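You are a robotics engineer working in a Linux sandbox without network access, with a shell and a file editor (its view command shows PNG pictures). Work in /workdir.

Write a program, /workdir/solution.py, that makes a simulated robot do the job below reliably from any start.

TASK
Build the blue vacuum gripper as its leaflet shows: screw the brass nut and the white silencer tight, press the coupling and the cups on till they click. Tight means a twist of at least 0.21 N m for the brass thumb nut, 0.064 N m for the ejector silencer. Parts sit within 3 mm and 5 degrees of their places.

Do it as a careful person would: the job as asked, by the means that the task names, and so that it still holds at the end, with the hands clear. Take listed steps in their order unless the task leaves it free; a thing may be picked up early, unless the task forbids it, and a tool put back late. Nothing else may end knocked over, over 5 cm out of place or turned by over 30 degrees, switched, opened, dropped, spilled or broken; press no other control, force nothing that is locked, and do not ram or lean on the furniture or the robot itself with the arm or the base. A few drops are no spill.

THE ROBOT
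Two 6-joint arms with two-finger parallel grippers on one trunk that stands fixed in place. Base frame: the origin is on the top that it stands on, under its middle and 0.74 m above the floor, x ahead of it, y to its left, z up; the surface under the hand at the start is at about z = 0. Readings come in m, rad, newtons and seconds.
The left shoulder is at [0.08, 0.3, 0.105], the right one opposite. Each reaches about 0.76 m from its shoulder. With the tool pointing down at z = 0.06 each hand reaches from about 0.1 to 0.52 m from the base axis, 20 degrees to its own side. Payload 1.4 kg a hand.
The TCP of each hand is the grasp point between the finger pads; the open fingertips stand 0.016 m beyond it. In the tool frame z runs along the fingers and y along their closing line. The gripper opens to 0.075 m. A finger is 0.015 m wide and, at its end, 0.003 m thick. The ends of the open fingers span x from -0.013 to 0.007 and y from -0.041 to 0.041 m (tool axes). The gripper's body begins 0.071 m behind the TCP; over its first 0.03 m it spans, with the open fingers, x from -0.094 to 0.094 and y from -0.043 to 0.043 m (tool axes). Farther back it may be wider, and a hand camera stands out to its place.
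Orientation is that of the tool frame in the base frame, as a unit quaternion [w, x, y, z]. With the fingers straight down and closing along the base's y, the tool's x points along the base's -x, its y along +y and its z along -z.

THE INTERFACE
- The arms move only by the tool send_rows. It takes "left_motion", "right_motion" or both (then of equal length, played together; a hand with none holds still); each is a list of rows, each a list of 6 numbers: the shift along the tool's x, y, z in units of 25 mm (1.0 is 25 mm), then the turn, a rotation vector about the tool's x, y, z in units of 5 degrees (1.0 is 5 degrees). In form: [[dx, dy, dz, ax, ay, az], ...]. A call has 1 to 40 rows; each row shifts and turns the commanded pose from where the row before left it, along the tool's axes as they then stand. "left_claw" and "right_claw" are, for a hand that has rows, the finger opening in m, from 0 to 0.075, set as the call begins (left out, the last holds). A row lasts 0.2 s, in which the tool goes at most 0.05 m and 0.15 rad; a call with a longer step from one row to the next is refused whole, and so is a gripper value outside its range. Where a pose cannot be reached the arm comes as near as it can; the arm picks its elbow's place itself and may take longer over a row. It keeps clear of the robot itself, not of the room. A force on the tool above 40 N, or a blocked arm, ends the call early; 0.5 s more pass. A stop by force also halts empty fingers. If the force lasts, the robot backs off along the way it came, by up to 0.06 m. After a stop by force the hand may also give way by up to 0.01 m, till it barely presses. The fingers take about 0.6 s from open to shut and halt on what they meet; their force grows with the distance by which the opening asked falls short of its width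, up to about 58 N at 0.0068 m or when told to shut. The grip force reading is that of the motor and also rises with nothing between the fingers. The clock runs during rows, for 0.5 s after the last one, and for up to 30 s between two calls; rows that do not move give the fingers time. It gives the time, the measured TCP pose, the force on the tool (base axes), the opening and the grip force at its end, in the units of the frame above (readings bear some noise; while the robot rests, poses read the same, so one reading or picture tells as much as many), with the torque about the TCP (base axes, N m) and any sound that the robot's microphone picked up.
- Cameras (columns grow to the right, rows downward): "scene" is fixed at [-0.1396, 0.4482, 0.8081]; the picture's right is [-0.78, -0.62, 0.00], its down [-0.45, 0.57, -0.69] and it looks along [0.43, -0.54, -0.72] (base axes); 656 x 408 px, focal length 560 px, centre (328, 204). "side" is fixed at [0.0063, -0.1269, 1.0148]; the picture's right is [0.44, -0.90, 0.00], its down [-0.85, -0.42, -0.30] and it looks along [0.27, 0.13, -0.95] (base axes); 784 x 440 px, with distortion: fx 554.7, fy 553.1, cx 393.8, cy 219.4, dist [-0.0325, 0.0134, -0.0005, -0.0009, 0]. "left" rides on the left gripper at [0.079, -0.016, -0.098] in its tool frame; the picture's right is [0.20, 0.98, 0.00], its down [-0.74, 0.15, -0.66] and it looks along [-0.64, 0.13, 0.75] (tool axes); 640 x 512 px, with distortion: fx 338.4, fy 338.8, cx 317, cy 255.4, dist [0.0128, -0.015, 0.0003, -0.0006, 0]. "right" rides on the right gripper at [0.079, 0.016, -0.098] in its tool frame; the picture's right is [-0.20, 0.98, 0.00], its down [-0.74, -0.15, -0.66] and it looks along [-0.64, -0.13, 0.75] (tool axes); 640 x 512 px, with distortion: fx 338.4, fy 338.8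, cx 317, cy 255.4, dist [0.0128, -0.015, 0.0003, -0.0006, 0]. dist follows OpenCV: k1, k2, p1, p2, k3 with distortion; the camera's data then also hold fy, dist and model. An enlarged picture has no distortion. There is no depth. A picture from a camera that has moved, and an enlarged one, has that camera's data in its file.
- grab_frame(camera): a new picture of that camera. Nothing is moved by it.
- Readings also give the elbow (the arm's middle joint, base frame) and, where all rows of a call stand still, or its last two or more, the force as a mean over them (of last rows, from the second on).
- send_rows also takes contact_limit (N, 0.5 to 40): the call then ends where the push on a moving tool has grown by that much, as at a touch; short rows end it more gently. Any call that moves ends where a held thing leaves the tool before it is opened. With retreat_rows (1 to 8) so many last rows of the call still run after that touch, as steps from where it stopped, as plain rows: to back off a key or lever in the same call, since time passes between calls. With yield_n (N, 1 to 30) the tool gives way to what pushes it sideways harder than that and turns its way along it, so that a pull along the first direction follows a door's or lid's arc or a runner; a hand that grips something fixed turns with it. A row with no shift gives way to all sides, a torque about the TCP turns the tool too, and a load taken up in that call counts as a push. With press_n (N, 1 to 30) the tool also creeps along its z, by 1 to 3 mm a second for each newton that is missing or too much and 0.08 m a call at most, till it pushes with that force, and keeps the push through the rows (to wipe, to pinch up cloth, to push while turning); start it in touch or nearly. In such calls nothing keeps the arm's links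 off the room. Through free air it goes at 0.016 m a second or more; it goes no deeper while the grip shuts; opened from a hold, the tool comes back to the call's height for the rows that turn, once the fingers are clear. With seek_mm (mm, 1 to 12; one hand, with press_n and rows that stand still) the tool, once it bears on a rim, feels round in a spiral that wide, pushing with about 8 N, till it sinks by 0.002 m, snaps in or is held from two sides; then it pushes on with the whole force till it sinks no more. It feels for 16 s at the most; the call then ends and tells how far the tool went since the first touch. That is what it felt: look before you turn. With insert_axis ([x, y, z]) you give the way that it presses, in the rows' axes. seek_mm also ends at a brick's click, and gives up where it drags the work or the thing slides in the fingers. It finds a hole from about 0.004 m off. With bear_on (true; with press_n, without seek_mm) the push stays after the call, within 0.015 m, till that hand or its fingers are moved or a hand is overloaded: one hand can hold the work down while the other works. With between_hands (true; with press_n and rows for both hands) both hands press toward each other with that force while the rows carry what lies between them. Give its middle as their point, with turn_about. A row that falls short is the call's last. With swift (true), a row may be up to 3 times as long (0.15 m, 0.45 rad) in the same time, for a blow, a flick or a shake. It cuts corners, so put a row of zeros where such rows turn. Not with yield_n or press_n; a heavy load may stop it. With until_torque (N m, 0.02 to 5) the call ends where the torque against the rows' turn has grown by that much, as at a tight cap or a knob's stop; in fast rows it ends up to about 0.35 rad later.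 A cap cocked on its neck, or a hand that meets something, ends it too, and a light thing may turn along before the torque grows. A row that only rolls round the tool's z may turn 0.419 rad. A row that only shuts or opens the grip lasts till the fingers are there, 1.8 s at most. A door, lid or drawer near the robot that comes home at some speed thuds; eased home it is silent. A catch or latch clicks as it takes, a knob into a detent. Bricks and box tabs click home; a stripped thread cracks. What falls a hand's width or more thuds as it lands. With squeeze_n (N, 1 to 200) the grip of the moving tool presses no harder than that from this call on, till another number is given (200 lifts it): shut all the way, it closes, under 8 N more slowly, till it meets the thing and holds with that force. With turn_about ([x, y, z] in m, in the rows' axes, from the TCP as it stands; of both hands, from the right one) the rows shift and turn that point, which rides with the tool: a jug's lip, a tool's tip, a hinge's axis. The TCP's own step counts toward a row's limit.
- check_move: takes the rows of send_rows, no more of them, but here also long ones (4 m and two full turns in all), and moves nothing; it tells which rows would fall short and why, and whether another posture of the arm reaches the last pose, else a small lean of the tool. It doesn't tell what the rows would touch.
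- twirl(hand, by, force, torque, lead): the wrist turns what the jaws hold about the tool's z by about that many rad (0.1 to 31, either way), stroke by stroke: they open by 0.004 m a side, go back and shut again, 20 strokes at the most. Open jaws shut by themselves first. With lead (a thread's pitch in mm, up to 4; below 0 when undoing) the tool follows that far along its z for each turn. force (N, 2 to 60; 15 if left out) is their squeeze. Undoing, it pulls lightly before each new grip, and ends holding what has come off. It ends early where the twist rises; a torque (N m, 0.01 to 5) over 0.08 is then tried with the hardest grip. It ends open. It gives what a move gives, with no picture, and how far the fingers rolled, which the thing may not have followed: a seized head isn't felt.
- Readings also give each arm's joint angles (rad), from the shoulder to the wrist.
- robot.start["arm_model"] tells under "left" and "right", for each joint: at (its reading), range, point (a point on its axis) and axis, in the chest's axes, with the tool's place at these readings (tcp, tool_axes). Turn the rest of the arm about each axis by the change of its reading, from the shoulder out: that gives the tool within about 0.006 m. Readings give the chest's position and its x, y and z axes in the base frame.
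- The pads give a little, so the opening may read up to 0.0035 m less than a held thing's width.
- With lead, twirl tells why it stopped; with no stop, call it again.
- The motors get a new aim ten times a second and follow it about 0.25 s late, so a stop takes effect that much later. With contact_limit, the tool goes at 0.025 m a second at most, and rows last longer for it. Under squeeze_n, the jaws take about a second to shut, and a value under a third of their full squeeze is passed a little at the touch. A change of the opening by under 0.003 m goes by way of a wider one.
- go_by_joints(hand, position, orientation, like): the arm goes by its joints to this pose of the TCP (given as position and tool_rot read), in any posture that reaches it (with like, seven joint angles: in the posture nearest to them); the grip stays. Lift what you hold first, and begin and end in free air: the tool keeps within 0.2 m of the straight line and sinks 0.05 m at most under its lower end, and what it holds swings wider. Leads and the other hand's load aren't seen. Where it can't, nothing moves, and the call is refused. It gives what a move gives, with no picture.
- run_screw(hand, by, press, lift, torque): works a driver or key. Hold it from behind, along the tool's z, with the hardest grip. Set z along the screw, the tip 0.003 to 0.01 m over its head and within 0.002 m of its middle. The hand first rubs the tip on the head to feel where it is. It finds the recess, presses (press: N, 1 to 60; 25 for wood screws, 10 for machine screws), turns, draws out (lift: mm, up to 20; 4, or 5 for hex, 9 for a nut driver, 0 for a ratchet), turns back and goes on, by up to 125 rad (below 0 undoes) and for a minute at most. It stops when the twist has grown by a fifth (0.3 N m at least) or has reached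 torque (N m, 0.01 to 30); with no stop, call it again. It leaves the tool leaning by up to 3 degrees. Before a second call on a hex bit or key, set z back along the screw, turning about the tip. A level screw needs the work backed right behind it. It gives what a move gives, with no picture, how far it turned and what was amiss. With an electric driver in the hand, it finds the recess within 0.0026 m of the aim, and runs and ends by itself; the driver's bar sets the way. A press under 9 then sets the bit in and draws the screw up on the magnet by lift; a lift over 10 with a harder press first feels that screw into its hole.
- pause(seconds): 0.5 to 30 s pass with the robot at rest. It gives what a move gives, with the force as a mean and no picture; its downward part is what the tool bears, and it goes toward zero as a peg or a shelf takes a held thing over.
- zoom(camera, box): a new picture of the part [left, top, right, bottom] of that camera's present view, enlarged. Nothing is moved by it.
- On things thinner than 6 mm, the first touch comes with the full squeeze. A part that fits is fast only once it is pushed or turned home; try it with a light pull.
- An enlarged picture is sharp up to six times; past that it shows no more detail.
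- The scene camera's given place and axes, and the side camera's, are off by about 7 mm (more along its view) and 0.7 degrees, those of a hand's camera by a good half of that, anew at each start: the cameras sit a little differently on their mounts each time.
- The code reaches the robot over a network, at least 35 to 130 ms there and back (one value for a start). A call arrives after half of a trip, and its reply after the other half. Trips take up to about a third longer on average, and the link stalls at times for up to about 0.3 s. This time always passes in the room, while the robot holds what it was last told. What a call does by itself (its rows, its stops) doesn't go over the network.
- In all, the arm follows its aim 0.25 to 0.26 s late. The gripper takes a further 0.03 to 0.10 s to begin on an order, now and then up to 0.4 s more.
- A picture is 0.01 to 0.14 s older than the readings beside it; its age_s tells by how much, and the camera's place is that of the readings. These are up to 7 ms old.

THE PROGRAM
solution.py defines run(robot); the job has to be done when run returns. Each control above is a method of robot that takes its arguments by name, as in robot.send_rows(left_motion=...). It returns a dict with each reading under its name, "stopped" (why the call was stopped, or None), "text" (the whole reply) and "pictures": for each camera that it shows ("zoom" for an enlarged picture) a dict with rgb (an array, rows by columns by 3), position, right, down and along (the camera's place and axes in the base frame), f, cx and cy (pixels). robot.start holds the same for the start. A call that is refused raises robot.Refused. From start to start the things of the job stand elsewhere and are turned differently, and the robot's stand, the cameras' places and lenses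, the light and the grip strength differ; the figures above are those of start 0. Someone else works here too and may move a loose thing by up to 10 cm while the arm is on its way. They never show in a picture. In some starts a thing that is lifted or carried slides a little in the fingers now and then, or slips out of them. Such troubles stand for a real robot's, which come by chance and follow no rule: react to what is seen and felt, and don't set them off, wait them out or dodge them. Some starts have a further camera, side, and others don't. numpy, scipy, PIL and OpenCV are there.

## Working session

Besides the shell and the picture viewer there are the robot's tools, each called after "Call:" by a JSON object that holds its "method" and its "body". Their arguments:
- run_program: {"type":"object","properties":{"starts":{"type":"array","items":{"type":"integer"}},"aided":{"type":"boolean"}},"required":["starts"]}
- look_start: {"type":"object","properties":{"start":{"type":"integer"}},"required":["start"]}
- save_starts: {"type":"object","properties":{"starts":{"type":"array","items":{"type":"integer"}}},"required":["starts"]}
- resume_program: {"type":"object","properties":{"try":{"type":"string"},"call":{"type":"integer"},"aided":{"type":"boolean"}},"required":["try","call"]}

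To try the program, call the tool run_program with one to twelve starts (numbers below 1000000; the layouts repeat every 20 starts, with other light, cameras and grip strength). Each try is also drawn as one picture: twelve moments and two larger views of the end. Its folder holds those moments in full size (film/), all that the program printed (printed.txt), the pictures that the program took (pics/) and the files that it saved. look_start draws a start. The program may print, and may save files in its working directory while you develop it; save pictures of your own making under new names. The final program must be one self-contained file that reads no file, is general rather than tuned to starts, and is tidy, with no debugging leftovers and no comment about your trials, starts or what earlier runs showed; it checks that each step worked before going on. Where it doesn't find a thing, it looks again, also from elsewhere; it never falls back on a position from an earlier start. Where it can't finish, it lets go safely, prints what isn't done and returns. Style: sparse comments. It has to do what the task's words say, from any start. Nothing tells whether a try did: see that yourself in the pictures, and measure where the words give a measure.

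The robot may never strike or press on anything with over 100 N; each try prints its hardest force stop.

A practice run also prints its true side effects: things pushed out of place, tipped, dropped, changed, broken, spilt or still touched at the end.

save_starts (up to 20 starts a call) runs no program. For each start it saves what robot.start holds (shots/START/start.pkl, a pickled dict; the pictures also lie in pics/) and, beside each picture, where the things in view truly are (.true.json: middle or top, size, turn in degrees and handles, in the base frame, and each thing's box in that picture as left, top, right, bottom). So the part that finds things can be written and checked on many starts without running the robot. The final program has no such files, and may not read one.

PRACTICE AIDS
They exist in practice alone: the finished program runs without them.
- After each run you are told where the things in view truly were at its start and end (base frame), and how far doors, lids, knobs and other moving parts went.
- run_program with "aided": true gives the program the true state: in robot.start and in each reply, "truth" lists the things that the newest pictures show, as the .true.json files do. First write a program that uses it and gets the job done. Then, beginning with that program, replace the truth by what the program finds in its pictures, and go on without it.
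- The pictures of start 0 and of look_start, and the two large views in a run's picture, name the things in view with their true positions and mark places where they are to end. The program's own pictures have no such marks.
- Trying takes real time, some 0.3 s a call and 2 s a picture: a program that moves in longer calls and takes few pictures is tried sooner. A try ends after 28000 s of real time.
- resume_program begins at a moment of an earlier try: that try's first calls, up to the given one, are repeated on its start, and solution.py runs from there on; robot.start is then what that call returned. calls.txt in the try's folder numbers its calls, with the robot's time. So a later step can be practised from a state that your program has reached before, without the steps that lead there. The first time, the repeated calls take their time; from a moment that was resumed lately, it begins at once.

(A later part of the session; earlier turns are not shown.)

```bash
cd /workdir && sed -n 1,330p dev/p5_job.py
```

```text
# ---------------------------------------------------------------- the parts

class Kind:
    """How a part is handled; lengths are given in mm, angles in degrees."""

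    def __init__(self, seats, grip, width, entry, caught, tilt=32, topple=20, clicks=False, twist=0.0, rough=1,
                 wobble=0.5):
        self.seats = frame(np.array(seats) * MM)  # where its foot ends up on the body
        self.grip, self.width = grip * MM, width * MM  # the height on it where the pads close, and its width there
        self.opening = min(self.width + 14 * MM, WIDEST)
        self.entry = entry * MM  # how far over its seat it first meets its mate
        self.caught = caught * MM  # lower than this, it has found its way in
        self.tilt = tilt * DEG  # how far the hand may lean at the seat
        self.topple = topple * DEG  # how far it may lean when let go on the mat
        self.clicks, self.twist = clicks, twist
        self.rough = rough * MM  # how closely its edges can be fitted
        self.wobble = wobble * DEG  # how far it may lean toward a pad
        self.hold = frame(PAD) @ spun(np.pi, SIDEWAYS) @ frame(-UP * self.grip)  # in an upright hand


PART = {
    'stem': Kind([(x, y, -12) for x, y in SOCKETS], 30, 12, 12, 8.5, tilt=70, topple=5),
    'plate': Kind([(0, 0, 5)], 8.5, 56, 30, 15, topple=0),
    'nut': Kind([(0, 0, 14)], 12, 29.4, 11, 10, tilt=4, twist=0.21, rough=2.5),
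    'silencer': Kind([(0, -PORT_Y, 3)], 19, 17.2, 8, 6.2, tilt=4, twist=0.064),
    'coupling': Kind([(0, PORT_Y, 3)], 13, 17, 10, 8.9, clicks=True),
    'cup': Kind([(x, y, 27) for x, y in SOCKETS], 19, 26, 8, 5, clicks=True, wobble=3),
}
HOVER = 7 * MM
LEAD = 1.25 * MM / (2 * np.pi)
TILTS = np.array([0, 10, 20, -10, 30, -20, 37, -30, -37, -43, 43]) * DEG
PECKS = np.array([(0, 0), (0, 0), (1.2, 0), (-1.2, 0), (0, 1.2), (0, -1.2), (2.4, 0), (-2.4, 0)]) * MM


def centred(name, hold):
    """The pose in the hand that the closing pads leave a part in."""
    if name == 'plate':
        turn = swing(hold[:3, 0], SIDEWAYS * np.sign(hold[1, 0])) @ hold[:3, :3]
    else:
        axis = unit(hold[:3, 2] * [1, 0, 1])
        turn = np.c_[cross(SIDEWAYS, axis), SIDEWAYS, axis]
    return frame(apply(hold, UP * PART[name].grip) * [1, 0, 1], turn) @ frame(-UP * PART[name].grip)


def on_mat(name, poses, place):
    """The poses shifted so that the part touches the mat with its middle over the place."""
    middle, low = apply(poses, SHAPES[name].centre), apply(poses, SHAPES[name].corners)[..., 2].min(-1)
    return shifted(poses, (place - middle) * [1, 1, 0] - np.multiply.outer(low, UP))


@dataclass
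class Plan:
    cost: float
    arm: Arm
    grasp: np.ndarray
    rise: float
    opening: float
    hold: np.ndarray
    release: np.ndarray = None  # where the part is let go on the mat, if it can't go straight to a seat
    rest: np.ndarray = None  # and how it then lies


class Planner(Bench):
    """Chooses arms, grips and ways of setting parts down."""

    def __init__(self, robot):
        super().__init__(robot)
        self.setbacks = 0
        self.barred = []  # plans whose grip the arm could not get to
        self.dice = np.random.default_rng(0)

    def rate(self, arm, tools, rise, opening, but=None):
        """The cost of working at each tool pose, coming from that far above; setbacks shuffle the costs."""
        cost = np.full(len(tools), np.inf)
        q = arm.joints_for(shifted(tools[:, None], np.outer([0, 0.5, 1], UP) * rise), margin=0.04)
        ok = np.flatnonzero(reachable(q).all(1))
        if len(ok):
            gap = arm.gaps(q[ok], self.obstacles(arm, but), opening).min(1)
            spare = np.minimum(q[ok] - arm.limits[:, 0], arm.limits[:, 1] - q[ok]).min((1, 2))
            cost[ok] = np.where(gap > 1.5 * MM, 12 * MM / gap.clip(MM, 14 * MM) + 0.15 * q[ok, 0, 5] ** 2
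                                + 0.1 / spare.clip(0.04, 0.2), np.inf)
        return cost + (np.pi - lean(tools)) / (20 * DEG) + self.dice.uniform(0, self.setbacks, len(tools))

    def grips(self, thing, yaws, opening):
        """For each tilt, arm and row of yaws, the best way of taking a part."""
        point = apply(thing.pose, UP * PART[thing.name].grip)
        ground = max(apply(thing.pose, thing.shape.corners)[:, 2].min(), 0)
        for tilt in TILTS:
            tools = hand_pose(point, yaws, tilt) @ frame(-PAD)
            tips = apply(tools[0, 0], finger_section(0))[:, 2].min()
            tools = shifted(tools, UP * max(ground + 1.5 * MM - tips, 0))
            rise = thing.top + 10 * MM - tips
            for arm in self.arms:
                costs = self.rate(arm, np.concatenate(tools), rise, opening, thing).reshape(yaws.shape)
                costs += 3 * max(norm(point - arm.points[0]) - 0.3, 0)
                for plan in self.barred:
                    costs[(norm(difference(tools, plan.grasp) * np.repeat([15, 1], 3)) < 0.4) & (arm is plan.arm)] = np.inf
                for cost, tool in zip(costs.min(1), tools[range(len(tools)), costs.argmin(1)]):
                    if np.isfinite(cost):
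                        yield Plan(cost, arm, tool, rise, opening, centred(thing.name, inverse(tool) @ thing.pose))

    def grasps(self, thing):
        """The ways of taking a part, upright hands first. If it lies hemmed in, the closing pads have to turn it."""
        opening = PART[thing.name].opening
        if thing.name == 'plate':
            return self.grips(thing, heading(thing.pose) + np.array([[-90], [90]]) * DEG, opening)
        if attitude(thing.pose) != 1:
            return self.grips(thing, np.arange(-180, 180, 15)[None] * DEG, opening)
        along = np.arctan2(*thing.pose[1::-1, 2]) + np.array([[0], [np.pi]])
        return (list(self.grips(thing, along, opening))
                or self.grips(thing, along + np.array([-45, -30, 30, 45]) * DEG, opening + 20 * MM))

    def free_seats(self, name):
        taken = [thing.pose for thing in self.fitted if thing.name == name]
        return [seat for seat in PART[name].seats if all(flat_distance(seat, pose) > 10 * MM for pose in taken)]

    def stroke(self, arm, name, hold):
        """The cost and the spins of the longest free clockwise turn of a part on its thread."""
        kind, spins = PART[name], -np.arange(0, 720, 8) * DEG
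        tools = self.body @ kind.seats[0] @ spun(spins[:45]) @ inverse(hold)
        cost = np.tile(self.rate(arm, tools, kind.entry + HOVER, kind.opening), 2)
        options = [(cost[k:k + count].mean() + 40 / count, spins[k:k + count])
                   for k in range(45) for count in range(9, 27, 2)]
        return min(options, key=lambda option: option[0])

    def placing(self, arm, name, hold, seats=None):
        """The cost of fitting a part that is held so, and its pose on the body for that."""
        kind = PART[name]
        if np.pi - lean(hold) > kind.tilt:
            return np.inf, None
        if kind.twist:
            cost, spins = self.stroke(arm, name, hold)
            return cost, kind.seats[0] @ spun(spins[0])
        spins = spun(np.arange(0, 360, 180 if name == 'plate' else 15) * DEG)
        seats = np.concatenate([seat @ spins for seat in seats or self.free_seats(name)])
        cost = self.rate(arm, self.body @ seats @ inverse(hold), kind.entry + HOVER, kind.width + 8 * MM)
        return cost.min(), seats[cost.argmin()]

    def direct(self, thing):
        """The best plan that takes a part straight to a seat, or None."""
        best = None
        for plan in self.grasps(thing):
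            if best is not None and best.cost < 3.5 + (np.pi - lean(plan.grasp)) / (10 * DEG):
                break
            plan.cost += self.placing(plan.arm, thing.name, plan.hold)[0]
            if plan.cost < (np.inf if best is None else best.cost):
                best = plan
        return best

    def spots(self, thing, near):
        """Free places on the mat for a part, well apart, the nearest first."""
        need, chosen = thing.shape.reach + 20 * MM, []
        free = self.room(self.places, [other for other in self.loose if other is not thing]) > need
        places = self.places[free]
        unsure = (norm(places[:, None] - self.places) < need) @ self.doubt.clip(0, 1)
        for place in places[np.argsort(norm(places - near) + 0.05 * unsure)]:
            if all(norm(place - other) > 0.055 for other in chosen):
                chosen.append(place)
        return chosen[:14]

    def landings(self, thing, plan, place, wanted):
        """The ways of setting a part down at a place in one of the wanted attitudes, the cheapest first."""
        kind = PART[thing.name]
        leans = np.unique(lean(RESTS[thing.name]).round(3))
        rests, slack, yaws = grid(np.unique(np.r_[leans, -leans]), np.unique(np.linspace(-1, 1, 5) * kind.topple),
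                                  np.arange(0, 360, 15) * DEG)
        release, rest = (on_mat(thing.name, spun(yaws) @ spun(a, SIDEWAYS), place) for a in (rests + slack, rests))
        tools = release @ inverse(plan.hold)
        ok = np.flatnonzero(np.isin(attitude(rest), wanted) & (lean(tools) > 125 * DEG))
        if not len(ok):
            return []
        cost = self.rate(plan.arm, tools[ok], 15 * MM, kind.width + 9 * MM, thing) + np.abs(slack[ok]) / (5 * DEG)
        return [replace(plan, cost=plan.cost + cost[k], release=release[ok[k]], rest=rest[ok[k]])
                for k in np.argsort(cost) if np.isfinite(cost[k])]

    def relays(self, thing, wanted):
        """For each free spot, the ways of moving a part there, the cheapest first."""
        plans = list(self.grasps(thing))
        if wanted == attitude(thing.pose):
            plans = sorted(plans, key=lambda plan: plan.cost)[:3]
        for place in self.spots(thing, self.body[:3, 3] - [0.11, 0, 0]) if plans else []:
            yield sorted((way for plan in plans for way in self.landings(thing, plan, place, wanted)),
                         key=lambda way: way.cost)

    def righting(self, thing):
        """A plan that brings a fallen part a quarter turn nearer to upright, or None."""
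        if attitude(thing.pose):
            return next((ways[0] for ways in self.relays(thing, attitude(thing.pose) - 1) if ways), None)

    def shifting(self, thing):
        """A plan that moves a part to where more can be done with it, or None."""
        index, tries = self.loose.index(thing), 0
        try:
            for ways in self.relays(thing, attitude(thing.pose)):
                for way in ways[:24:4] if attitude(thing.pose) == 1 else ways[:1]:
                    moved = self.loose[index] = thing.at(way.rest)
                    if self.direct(moved) or self.righting(moved):
                        return way
                    self.loose[index], tries = thing, tries + 1
                if tries > 16:
                    return None
        finally:
            self.loose[index] = thing

    def choose(self, name):
        """The next part of that kind to take, and the plan for it."""
        things = [thing for thing in self.loose if thing.name == name]
        things.sort(key=lambda thing: (attitude(thing.pose), flat_distance(thing.pose, self.body)))
        for method in (self.direct, self.righting, self.shifting):
            for thing in things:
                plan = method(thing)
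                if plan is not None:
                    note('PLAN', name, method.__name__, thing.middle, plan.arm.side, round(plan.cost, 1), 'tilt', round(180 - lean(plan.grasp) / DEG), None if plan.rest is None else plan.rest[:3, 3])  #D
                    return thing, plan
        for thing in things:
            self.loose.remove(thing)
            self.suspect(thing.middle, 0.04)
        raise Trouble(f'no hand can take the {name}')


# ---------------------------------------------------------------- the job

class Job(Planner):

    # -- taking a part

    def refine(self, arm, thing):
        """Fits a resting part in an enlarged picture; false if it isn't there."""
        view = arm.look(thing.middle, 2 * thing.shape.reach + 0.025)
        others = arm.fingers() + [other for other in self.fixtures() + self.loose if other is not thing]
        round_, rough = thing.name != 'plate' and attitude(thing.pose) != 1, PART[thing.name].rough
        spread = (5 * MM, 5 * MM, 2 * MM, 0.7 * DEG, 0.7 * DEG, 1e-4 if round_ else 8 * DEG)
        centre, fits = frame(thing.shape.centre), []
        for turn in (0, np.pi) if thing.name != 'plate' else (0,):
            guess = thing.at(thing.pose @ centre @ spun(turn, SIDEWAYS) @ inverse(centre))
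            fit = fit_pose([view], [guess], others, 7 * MM, spread, max(rough, (1.5 if round_ else 3) * MM))
            fits.append(fit_pose([view], [thing.at(fit.pose)], others, 0, spread, rough))
        fit = fits[-1] if fits[-1].support > fits[0].support + 0.1 else fits[0]
        show(view, 'part', [thing.at(fit.pose)], others, f'{fit.support:.2f}')  #D
        note('part', thing.name, [round(f.support, 2) for f in fits], fit.count, fit.pose[:3, 3], difference(fit.pose, thing.pose) * 1e3)  #D
        if fit.support > 0.5:
            thing.pose, thing.score = fit.pose, 4.0
        return fit.support > 0.5

    def pick(self, thing, plan):
        arm, before = plan.arm, thing.pose
        self.barred.append(plan)
        self.travel(arm, arm.joints_for(shifted(plan.grasp, UP * plan.rise)), plan.opening)
        self.barred.pop()
        found = self.refine(arm, thing)
        thing.score = 4.0 * found
        self.observe(arm)
        if not found and not (thing in self.loose and thing.score and self.refine(arm, thing)):
            self.loose = [other for other in self.loose if other is not thing]
            self.suspect(thing.middle, 0.1)
            raise Trouble(f'the {thing.name} is not where it was seen')
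        grasp = thing.pose @ inverse(before) @ plan.grasp
        if norm(difference(grasp, plan.grasp)[3:]) > 15 * DEG or not np.isfinite(
                self.rate(arm, grasp[None], plan.rise, plan.opening - 2 * MM, thing)[0]):
            raise Trouble(f'the {thing.name} needs another grip')
        self.barred.append(plan)
        arm.settle(shifted(grasp, UP * plan.rise), 3 * MM, 1)
        arm.move(shifted(grasp, UP * 2 * MM))
        arm.settle(grasp, 1.5 * MM)
        self.barred.pop()
        note('in tool', difference(inverse(arm.tool()) @ thing.pose, inverse(grasp) @ thing.pose) * 1e3)  #D
        arm.shut(28)
        arm.held = thing.at(centred(thing.name, inverse(arm.tool()) @ thing.pose))
        self.loose = [other for other in self.loose if other is not thing]
        if not self.holds(arm):
            arm.open(plan.opening)
            self.suspect(thing.middle, 0.06)
            arm.lift(plan.rise)
            raise Trouble(f'the fingers missed the {thing.name}')
        arm.lift(0.02)
        self.see_held(arm, arm.look(apply(arm.tool(), arm.held.middle), 2 * thing.shape.reach + 0.02))

    def holds(self, arm):
        return arm.held is not None and -8 * MM < arm.width - PART[arm.held.name].width < 2.5 * MM

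    def see_held(self, arm, view):
        """Fits the held part in a picture, in the tool frame; it may have slid or turned between the pads."""
        if not self.holds(arm):
            raise Trouble(f'the {arm.held.name} slipped out')
        world, view.pose = view.pose, inverse(arm.tool()) @ view.pose
        kind, fingers = PART[arm.held.name], arm.fingers(frame())
        rough = max(kind.rough, 1.2 * MM)
        spread = (1.5 * MM, 0.15 * MM + kind.wobble * kind.grip, 1.5 * MM, kind.wobble, 3 * DEG, kind.wobble)
        fits = [fit_pose([view], [arm.held], fingers, 0, spread, rough)]
        if fits[0].support < 0.55:
            step = 0.8 * MM * view.scale(arm.held.middle)
            signal = cv2.GaussianBlur(view.signal, (0, 0), 0.6 * step)
            slides = zip(*grid(np.arange(-4, 5, 2) * MM, np.arange(-4, 11, 2) * MM, np.arange(-24, 25, 8) * DEG))
            guesses = [arm.held.at(frame(PAD + [x, 0, z]) @ spun(turn, SIDEWAYS) @ frame(-PAD) @ arm.held.pose)
                       for x, z, turn in slides]
            for guess in sorted(guesses, key=lambda guess: -edge_worth(view, signal, guess, fingers, step))[:4]:
                guess = guess.at(fit_pose([view], [guess], fingers, 0, spread, 2.5 * MM).pose)
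                fits.append(fit_pose([view], [guess], fingers, 0, spread, rough))
        fit = max(fits, key=lambda fit: fit.support + 0.1 * (fit is fits[0]))
        show(view, 'held', [arm.held.at(fit.pose)], fingers, f'{fit.support:.2f}')  #D
        note('held', arm.held.name, [round(f.support, 2) for f in fits], fit.count, fit.pose[:3, 3], difference(fit.pose, arm.held.pose) * 1e3, 'axis', fit.pose[:2, 2] * 1e3)  #D
        view.pose = world
        if fit.support > 0.4:
            arm.held = arm.held.at(fit.pose)

    # -- setting a part down

    def release(self, arm, rise=0.03):
        arm.ease([arm.tool()] * 4, (1.5, 0.5), touching=True)
        arm.open(max(arm.width, PART[arm.held.name].width) + 10 * MM)
        arm.lift(rise)

    def set_down(self, arm, plan):
        self.travel(arm, arm.joints_for(shifted(plan.release @ inverse(arm.held.pose), UP * 15 * MM)))
        self.see_held(arm, arm.look(apply(arm.tool(), arm.held.middle), 2 * arm.held.shape.reach + 0.02))
        thing, goal = arm.held.at(plan.rest), plan.release @ inverse(arm.held.pose)
        arm.ease(steps(arm.tool(), goal, 7) + [goal] * 4, (1.8, 0.6), np.linspace(0, 1.5, 11), touching=True)
        thing.pose, thing.score = shifted(thing.pose, self.miss(arm, goal) * [1, 1, 0]), 0.5
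        self.loose.append(thing)
        self.release(arm, thing.top + 5 * MM)

    def put_away(self, arm):
        """Sets the held part down at the nearest free spot, upright if possible."""
        plan = Plan(0, arm, None, 0, 0, arm.held.pose)
        for wanted in (0, (1, 2)):
            for place in self.spots(arm.held, arm.tool()[:3, 3]):
                ways = self.landings(arm.held, plan, place, wanted)
                if ways:
```

```bash
cd /workdir && sed -n 330,620p dev/p5_job.py
```

```text
                if ways:
                    return self.set_down(arm, ways[0])
        raise Trouble(f'there is no place for the {arm.held.name}')

    # -- fitting a part

    def miss(self, arm, goal):
        """Where the held part's foot is, from where that tool pose would put it."""
        return apply(arm.tool() - goal, arm.held.pose[:3, 3])

    def sight_seat(self, arm, seat):
        """Looks at the held part and the body together; gives the tool pose that seats the part."""
        name = arm.held.name
        view = arm.look() if name == 'plate' else arm.look(apply(self.body @ seat, UP * PART[name].entry), 0.115)
        self.see_held(arm, view)
        target = self.body @ seat
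        if self.sight_body(arm, view, [arm.held.at(arm.tool() @ arm.held.pose)]) is not None:
            arm.calibrate(self.body)
            seen = arm.camera() @ arm.sightings[-1][1] @ seat
            note('seen-nominal', (seen - target)[:3, 3])  #D
            target = shifted(target, (seen - target)[:3, 3] / 2)
        note('align', name, difference(arm.tool() @ arm.held.pose, target) * 1e3)  #D
        return target @ inverse(arm.held.pose)

    def engage(self, arm, goal, pecks):
        """Sets the held part down lightly, here and there around its mate, until it sinks in."""
        kind = PART[arm.held.name]
        level, ahead = kind.entry, unit(cross(goal[:3, 1], UP))
        for a, b in pecks:
            offset = a * ahead + b * cross(UP, ahead)
            for _ in range(4):
                over, under = (shifted(goal, offset + UP * z) for z in (level + 3 * MM, max(level - 9 * MM, 0)))
                arm.ease(steps(arm.tool(), over, 2) + [over] * 2 + steps(over, under, 6) + [under] * 2, (2.0, 0.9),
                         touching=True)
                miss = self.miss(arm, goal)
                note('peck', arm.held.name, offset, 'miss', miss, 'F', arm.force * 1.0, arm.heard)  #D
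                if miss[2] < kind.caught and norm(miss[:2]) < 2.5 * MM:
                    return True
                if miss[2] > level - 4 * MM:
                    break
                level = miss[2]
            arm.correct(0.6 * (miss - offset) * [1, 1, 0])
        return False

    def press(self, arm, goal):
        """Pushes the part that has found its way in, harder and harder, until it is home."""
        kind = PART[arm.held.name]
        count = int(max(self.miss(arm, goal)[2], 0) / (3 * MM)) + 1
        path = steps(arm.tool(), goal, count) + [goal] * 3
        for force in (6, 11, 15, 19, 24, 29) if kind.clicks else (3, 6, 9):
            arm.ease(path, (1.6, 0.7), np.linspace(force - 3, force, len(path)), touching=True)
            path, miss = [goal] * 4, self.miss(arm, goal)
            note('press', force, miss, 'F', arm.force * 1.0, arm.heard)  #D
            if miss[2] < 2 * MM and (not kind.clicks or 'snap' in arm.heard or 'click' in arm.heard):
                return True
            if norm(miss[:2]) > 3 * MM or force > 10 and miss[2] > kind.caught - 1.8 * MM:
                return False
        return False

    def seat_of(self, thing):
        return frame([*thing.pose[:2, 3], PART[thing.name].seats[0, 2, 3]], thing.pose[:3, :3])

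    def height(self):
        return self.started.pose[2, 3] - self.seat_of(self.started)[2, 3]

    def set_height(self, height):
        self.started.pose = shifted(self.seat_of(self.started), UP * max(height, 0))

    def inspect(self, arm):
        """Looks how high the started part stands over its seat; gives how sure that is."""
        thing, kind = self.started, PART[self.started.name]
        view = arm.look(apply(self.body, thing.middle), 0.16 if thing.name == 'plate' else 0.11)
        seen = self.sight_body(arm, view, placed([thing], self.body))
        if seen is not None:
            arm.calibrate(self.body)
        spread, fits = (0.6 * MM, 0.6 * MM, 5 * MM, 1.5 * DEG, 1.5 * DEG, DEG), []
        for body in (self.body,) if seen is None else (seen, self.body):
            others = arm.fingers() + placed(BODY[:1] + self.fitted, body)
            for rise in np.array([0, 2, -2, 4.5]) * MM:
                guess = thing.at(body @ shifted(thing.pose, UP * rise))
                fit = fit_pose([view], [guess], others, 0, spread, max(kind.rough, 1.5 * MM))
                fits.append((fit.support + 0.1 * (rise == 0), fit, (inverse(body @ self.seat_of(thing)) @ fit.pose)[2, 3]))
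            if fits[0][1].support > 0.65:
                break
        _, fit, height = max(fits, key=lambda result: result[0])
        show(view, 'fitted', [thing.at(fit.pose)], others, f'{fit.support:.2f}')  #D
        note('INSPECT', thing.name, np.array([f[1].support for f in fits]), fit.count, 'height', height * 1e3, 'was', self.height() * 1e3)  #D
        if fit.support > 0.45:
            self.set_height(height)
        return fit.support

    def verify(self, arm):
        """Makes sure that the started part is still on its mate."""
        thing, support = self.started, self.inspect(arm)
        if support < 0.45:
            arm.lift(0.012, opening=WIDEST, wait=2)
            support = max(support, self.inspect(arm))
        if support < 0.3:
            self.started = None
            self.suspect(self.body[:3, 3], 0.15)
            raise Trouble(f'the {thing.name} did not stay in its place')
        if self.height() > PART[thing.name].caught + 1.5 * MM:
            self.abandon(f'the {thing.name} has not gone in')

    def abandon(self, reason):
        """Counts the started part as loose again."""
        self.loose += placed([self.started], self.body)
        self.started = None
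        raise Trouble(reason)

    def accept(self):
        if self.height() > 2.5 * MM:
            raise Trouble(f'the {self.started.name} is not home')
        self.set_height(0)
        self.fitted.append(self.started)
        self.started, self.setbacks, self.barred = None, 0, []

    def fit(self, arm):
        name, kind = arm.held.name, PART[arm.held.name]
        cost, seat = self.placing(arm, name, arm.held.pose)
        if not np.isfinite(cost):
            raise Trouble(f'the {name} cannot be fitted as it is held')
        over = shifted(self.body @ seat @ inverse(arm.held.pose), UP * (kind.entry + HOVER))
        self.travel(arm, arm.joints_for(over))
        goal, arm.heard = self.sight_seat(arm, seat), ''
        for pecks in (PECKS[:4], PECKS, PECKS[::-1]):
            over = shifted(goal, UP * (kind.entry + 4 * MM))
            arm.ease(steps(arm.tool(), over, 4) + [over] * 5)
            goal = self.sight_seat(arm, seat)
            if self.engage(arm, goal, pecks) and (kind.twist or self.press(arm, goal)):
                self.started = arm.held.at(shifted(seat, UP * max(self.miss(arm, goal)[2], 0)))
                return self.finish(arm)
        arm.lift(kind.entry + HOVER)
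        raise Trouble(f'the {name} would not go into its place')

    def finish(self, arm):
        if PART[self.started.name].twist:
            self.screw(arm)
            arm.lift(0.03)
        else:
            self.release(arm)
        self.verify(arm)
        self.accept()

    def resume(self):
        """Takes hold of the started part anew and brings it home."""
        thing, kind = self.started, PART[self.started.name]
        options = [(*self.placing(arm, thing.name, kind.hold, [self.seat_of(thing)]), arm) for arm in self.arms]
        cost, seat, arm = min(options, key=lambda option: option[0])
        if not np.isfinite(cost):
            raise Trouble(f'no hand can get at the {thing.name}')
        thing.pose, goal = shifted(seat, UP * self.height()), self.body @ seat @ inverse(kind.hold)
        self.travel(arm, arm.joints_for(shifted(goal, UP * (kind.entry + HOVER))), kind.opening)
        self.verify(arm)
        arm.move(shifted(goal, UP * self.height()), opening=kind.opening)
        arm.settle(shifted(goal, UP * self.height()), 1.5 * MM)
        arm.held = thing.at(kind.hold)
        if not kind.twist:
            arm.shut(28)
            if not self.holds(arm) or not self.press(arm, goal):
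                raise Trouble(f'the {thing.name} would not go home')
        self.finish(arm)

    # -- screwing

    def turn(self, arm, hold, spins, pitch=0.0, **options):
        """Turns the hand about the started part, sinking with it by that much for each rad."""
        heights = np.maximum(self.height() + (spins - spins[0]) * pitch, 0)
        seats = self.seat_of(self.started) @ frame(np.outer(heights, UP)) @ spun(spins)
        self.set_height(heights[-1])
        arm.follow(arm.path(self.body @ seats[1:] @ inverse(hold), near=False), wait=1, **options)

    def wind(self, arm, spins, push, need):
        """Makes one stroke, in short steps near the seat; true once the twist has twice been what is needed."""
        done, firm, least = 0, 0, 4
        while done < len(spins) - 1 and firm < 2:
            count = max(int((self.height() - 1.5 * MM) / LEAD / -spins[1]), least)
            self.turn(arm, arm.held.pose, spins[done:done + count + 1], LEAD, push=push, touching=True)
            done, firm = done + count, firm + (arm.twist() > need)
            least = 1 if arm.twist() > need else 2 if arm.twist() > 0.4 * need + 0.03 else 4
            note('wind', done, 'h', self.height() * 1e3, 'twist', arm.twist(), 'of', need, 'M', arm.moment * 1e3, 'F', arm.force * 10, 'e', (arm.aim - arm.motor) * 1e3, 'w', arm.width * 1e3, arm.reply[arm.side + '_finger_force'], arm.heard)  #D
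            if not self.holds(arm):
                return False
        return firm == 2

    def screw(self, arm):
        """Screws the started part down, with a grip that slips at a twist well over the one it needs."""
        name, kind = self.started.name, PART[self.started.name]
        spins = -np.arange(25) * 8 * DEG
        tools = self.body @ self.seat_of(self.started) @ spun(spins) @ inverse(arm.held.pose)
        free = np.isfinite(self.rate(arm, tools, kind.entry, kind.opening))
        spins = spins[:max(np.argmin(np.r_[free, False]) - 1, 0) // 2 * 2 + 1]
        if len(spins) < 7:
            raise Trouble(f'there is no room to turn the {name}')
        note('span', spins[-1] / DEG, 'height', self.height() * 1e3)  #D
        squeeze, margin, start = 7.5 * kind.twist / kind.width, 1.6, self.height()
        for stroke in range(int(1.5 * kind.entry / LEAD / -spins[-1])):
            arm.shut(squeeze)
            if not self.holds(arm):
                raise Trouble(f'the fingers missed the {name}')
            seated, tight = self.height() < 0.1 * MM, False
            try:
                tight = self.wind(arm, spins, 2.0 * (self.height() > start - 1.5 * MM), margin * kind.twist + 0.02)
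            except Trouble as trouble:
                note('SLIP', trouble)  #D
                if 'left the tool' not in str(trouble):
                    raise
            arm.open(kind.opening)
            if tight:
                return
            if seated:
                squeeze, margin = min(1.2 * squeeze, 2 * 7.5 * kind.twist / kind.width), max(margin - 0.1, 1.15)
            here = np.argmin(norm(difference(tools[:len(spins)], arm.tool())[:, 3:]))
            self.turn(arm, kind.hold, np.r_[spins[here], spins[:here:2][::-1], 0], swift=True)
            if stroke % 2 == 0 or self.height() < 1.5 * MM:
                self.inspect(arm)
            if -spins[-1] * stroke * LEAD > 2.5 * MM and self.height() > max(start - 1 * MM, 3 * MM):
                self.abandon(f'the thread of the {name} does not take')
            arm.held = self.started.at(kind.hold)
        raise Trouble(f'the {name} would not come tight')

    # -- the whole

    def missing(self, name):
        return len(self.free_seats(name)) - sum(thing.name == name for thing in self.loose)

    def advance(self, name):
        """Fits one part of that kind, or moves it to where it can be fitted from."""
        mark(self, name)  #D
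        if self.started:
            return self.resume()
        if not self.survey(lambda: self.missing(name) <= 0, 0.3) and self.missing(name) == len(self.free_seats(name)):
            self.doubt[:], self.setbacks = 1, self.setbacks + 1
            raise Trouble(f'the {name} was not found')
        thing, plan = self.choose(name)
        self.pick(thing, plan)
        if plan.release is None:
            self.fit(plan.arm)
        else:
            self.set_down(plan.arm, plan)

    def recover(self):
        """Leaves both hands empty."""
        for arm in self.arms:
            if self.started and arm.held:
                self.release(arm)
            elif self.holds(arm):
                self.put_away(arm)
            elif arm.held is not None:
                self.suspect(arm.tool()[:3, 3] * [1, 1, 0], 0.1)
                arm.open(PART[arm.held.name].opening)

    def complete(self, name):
        reason = 'it was moved about in vain'
        for _ in range(10 + 4 * len(PART[name].seats)):
            try:
                self.recover()
                self.advance(name)
            except Trouble as trouble:
                note('TROUBLE', trouble)  #D
                reason, self.setbacks = trouble, self.setbacks + 0.5
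            if not self.free_seats(name):
                return
            if self.setbacks > 4:
                break
        raise Trouble(reason)

    def build(self):
        self.start()
        self.survey(lambda: all(self.missing(name) <= 0 for name in PART), 2.0)
        for name in PART:
            self.complete(name)

    def leave(self):
        for step in (self.recover, self.recover, *[lambda arm=arm: self.park(arm) for arm in self.arms]):
            try:
                step()
            except Trouble as trouble:
                print(f'While clearing up: {trouble}.')


def run(robot):
    job = Job(robot)
    try:
        job.build()
    except Trouble as trouble:
        print(f'Stopped: {trouble}.')
    job.leave()
    left = [f'{len(job.free_seats(name))} x {name}' for name in PART if job.free_seats(name)]
    print('Not fitted: ' + ', '.join(left) + '.' if left else 'The gripper is built.')
```

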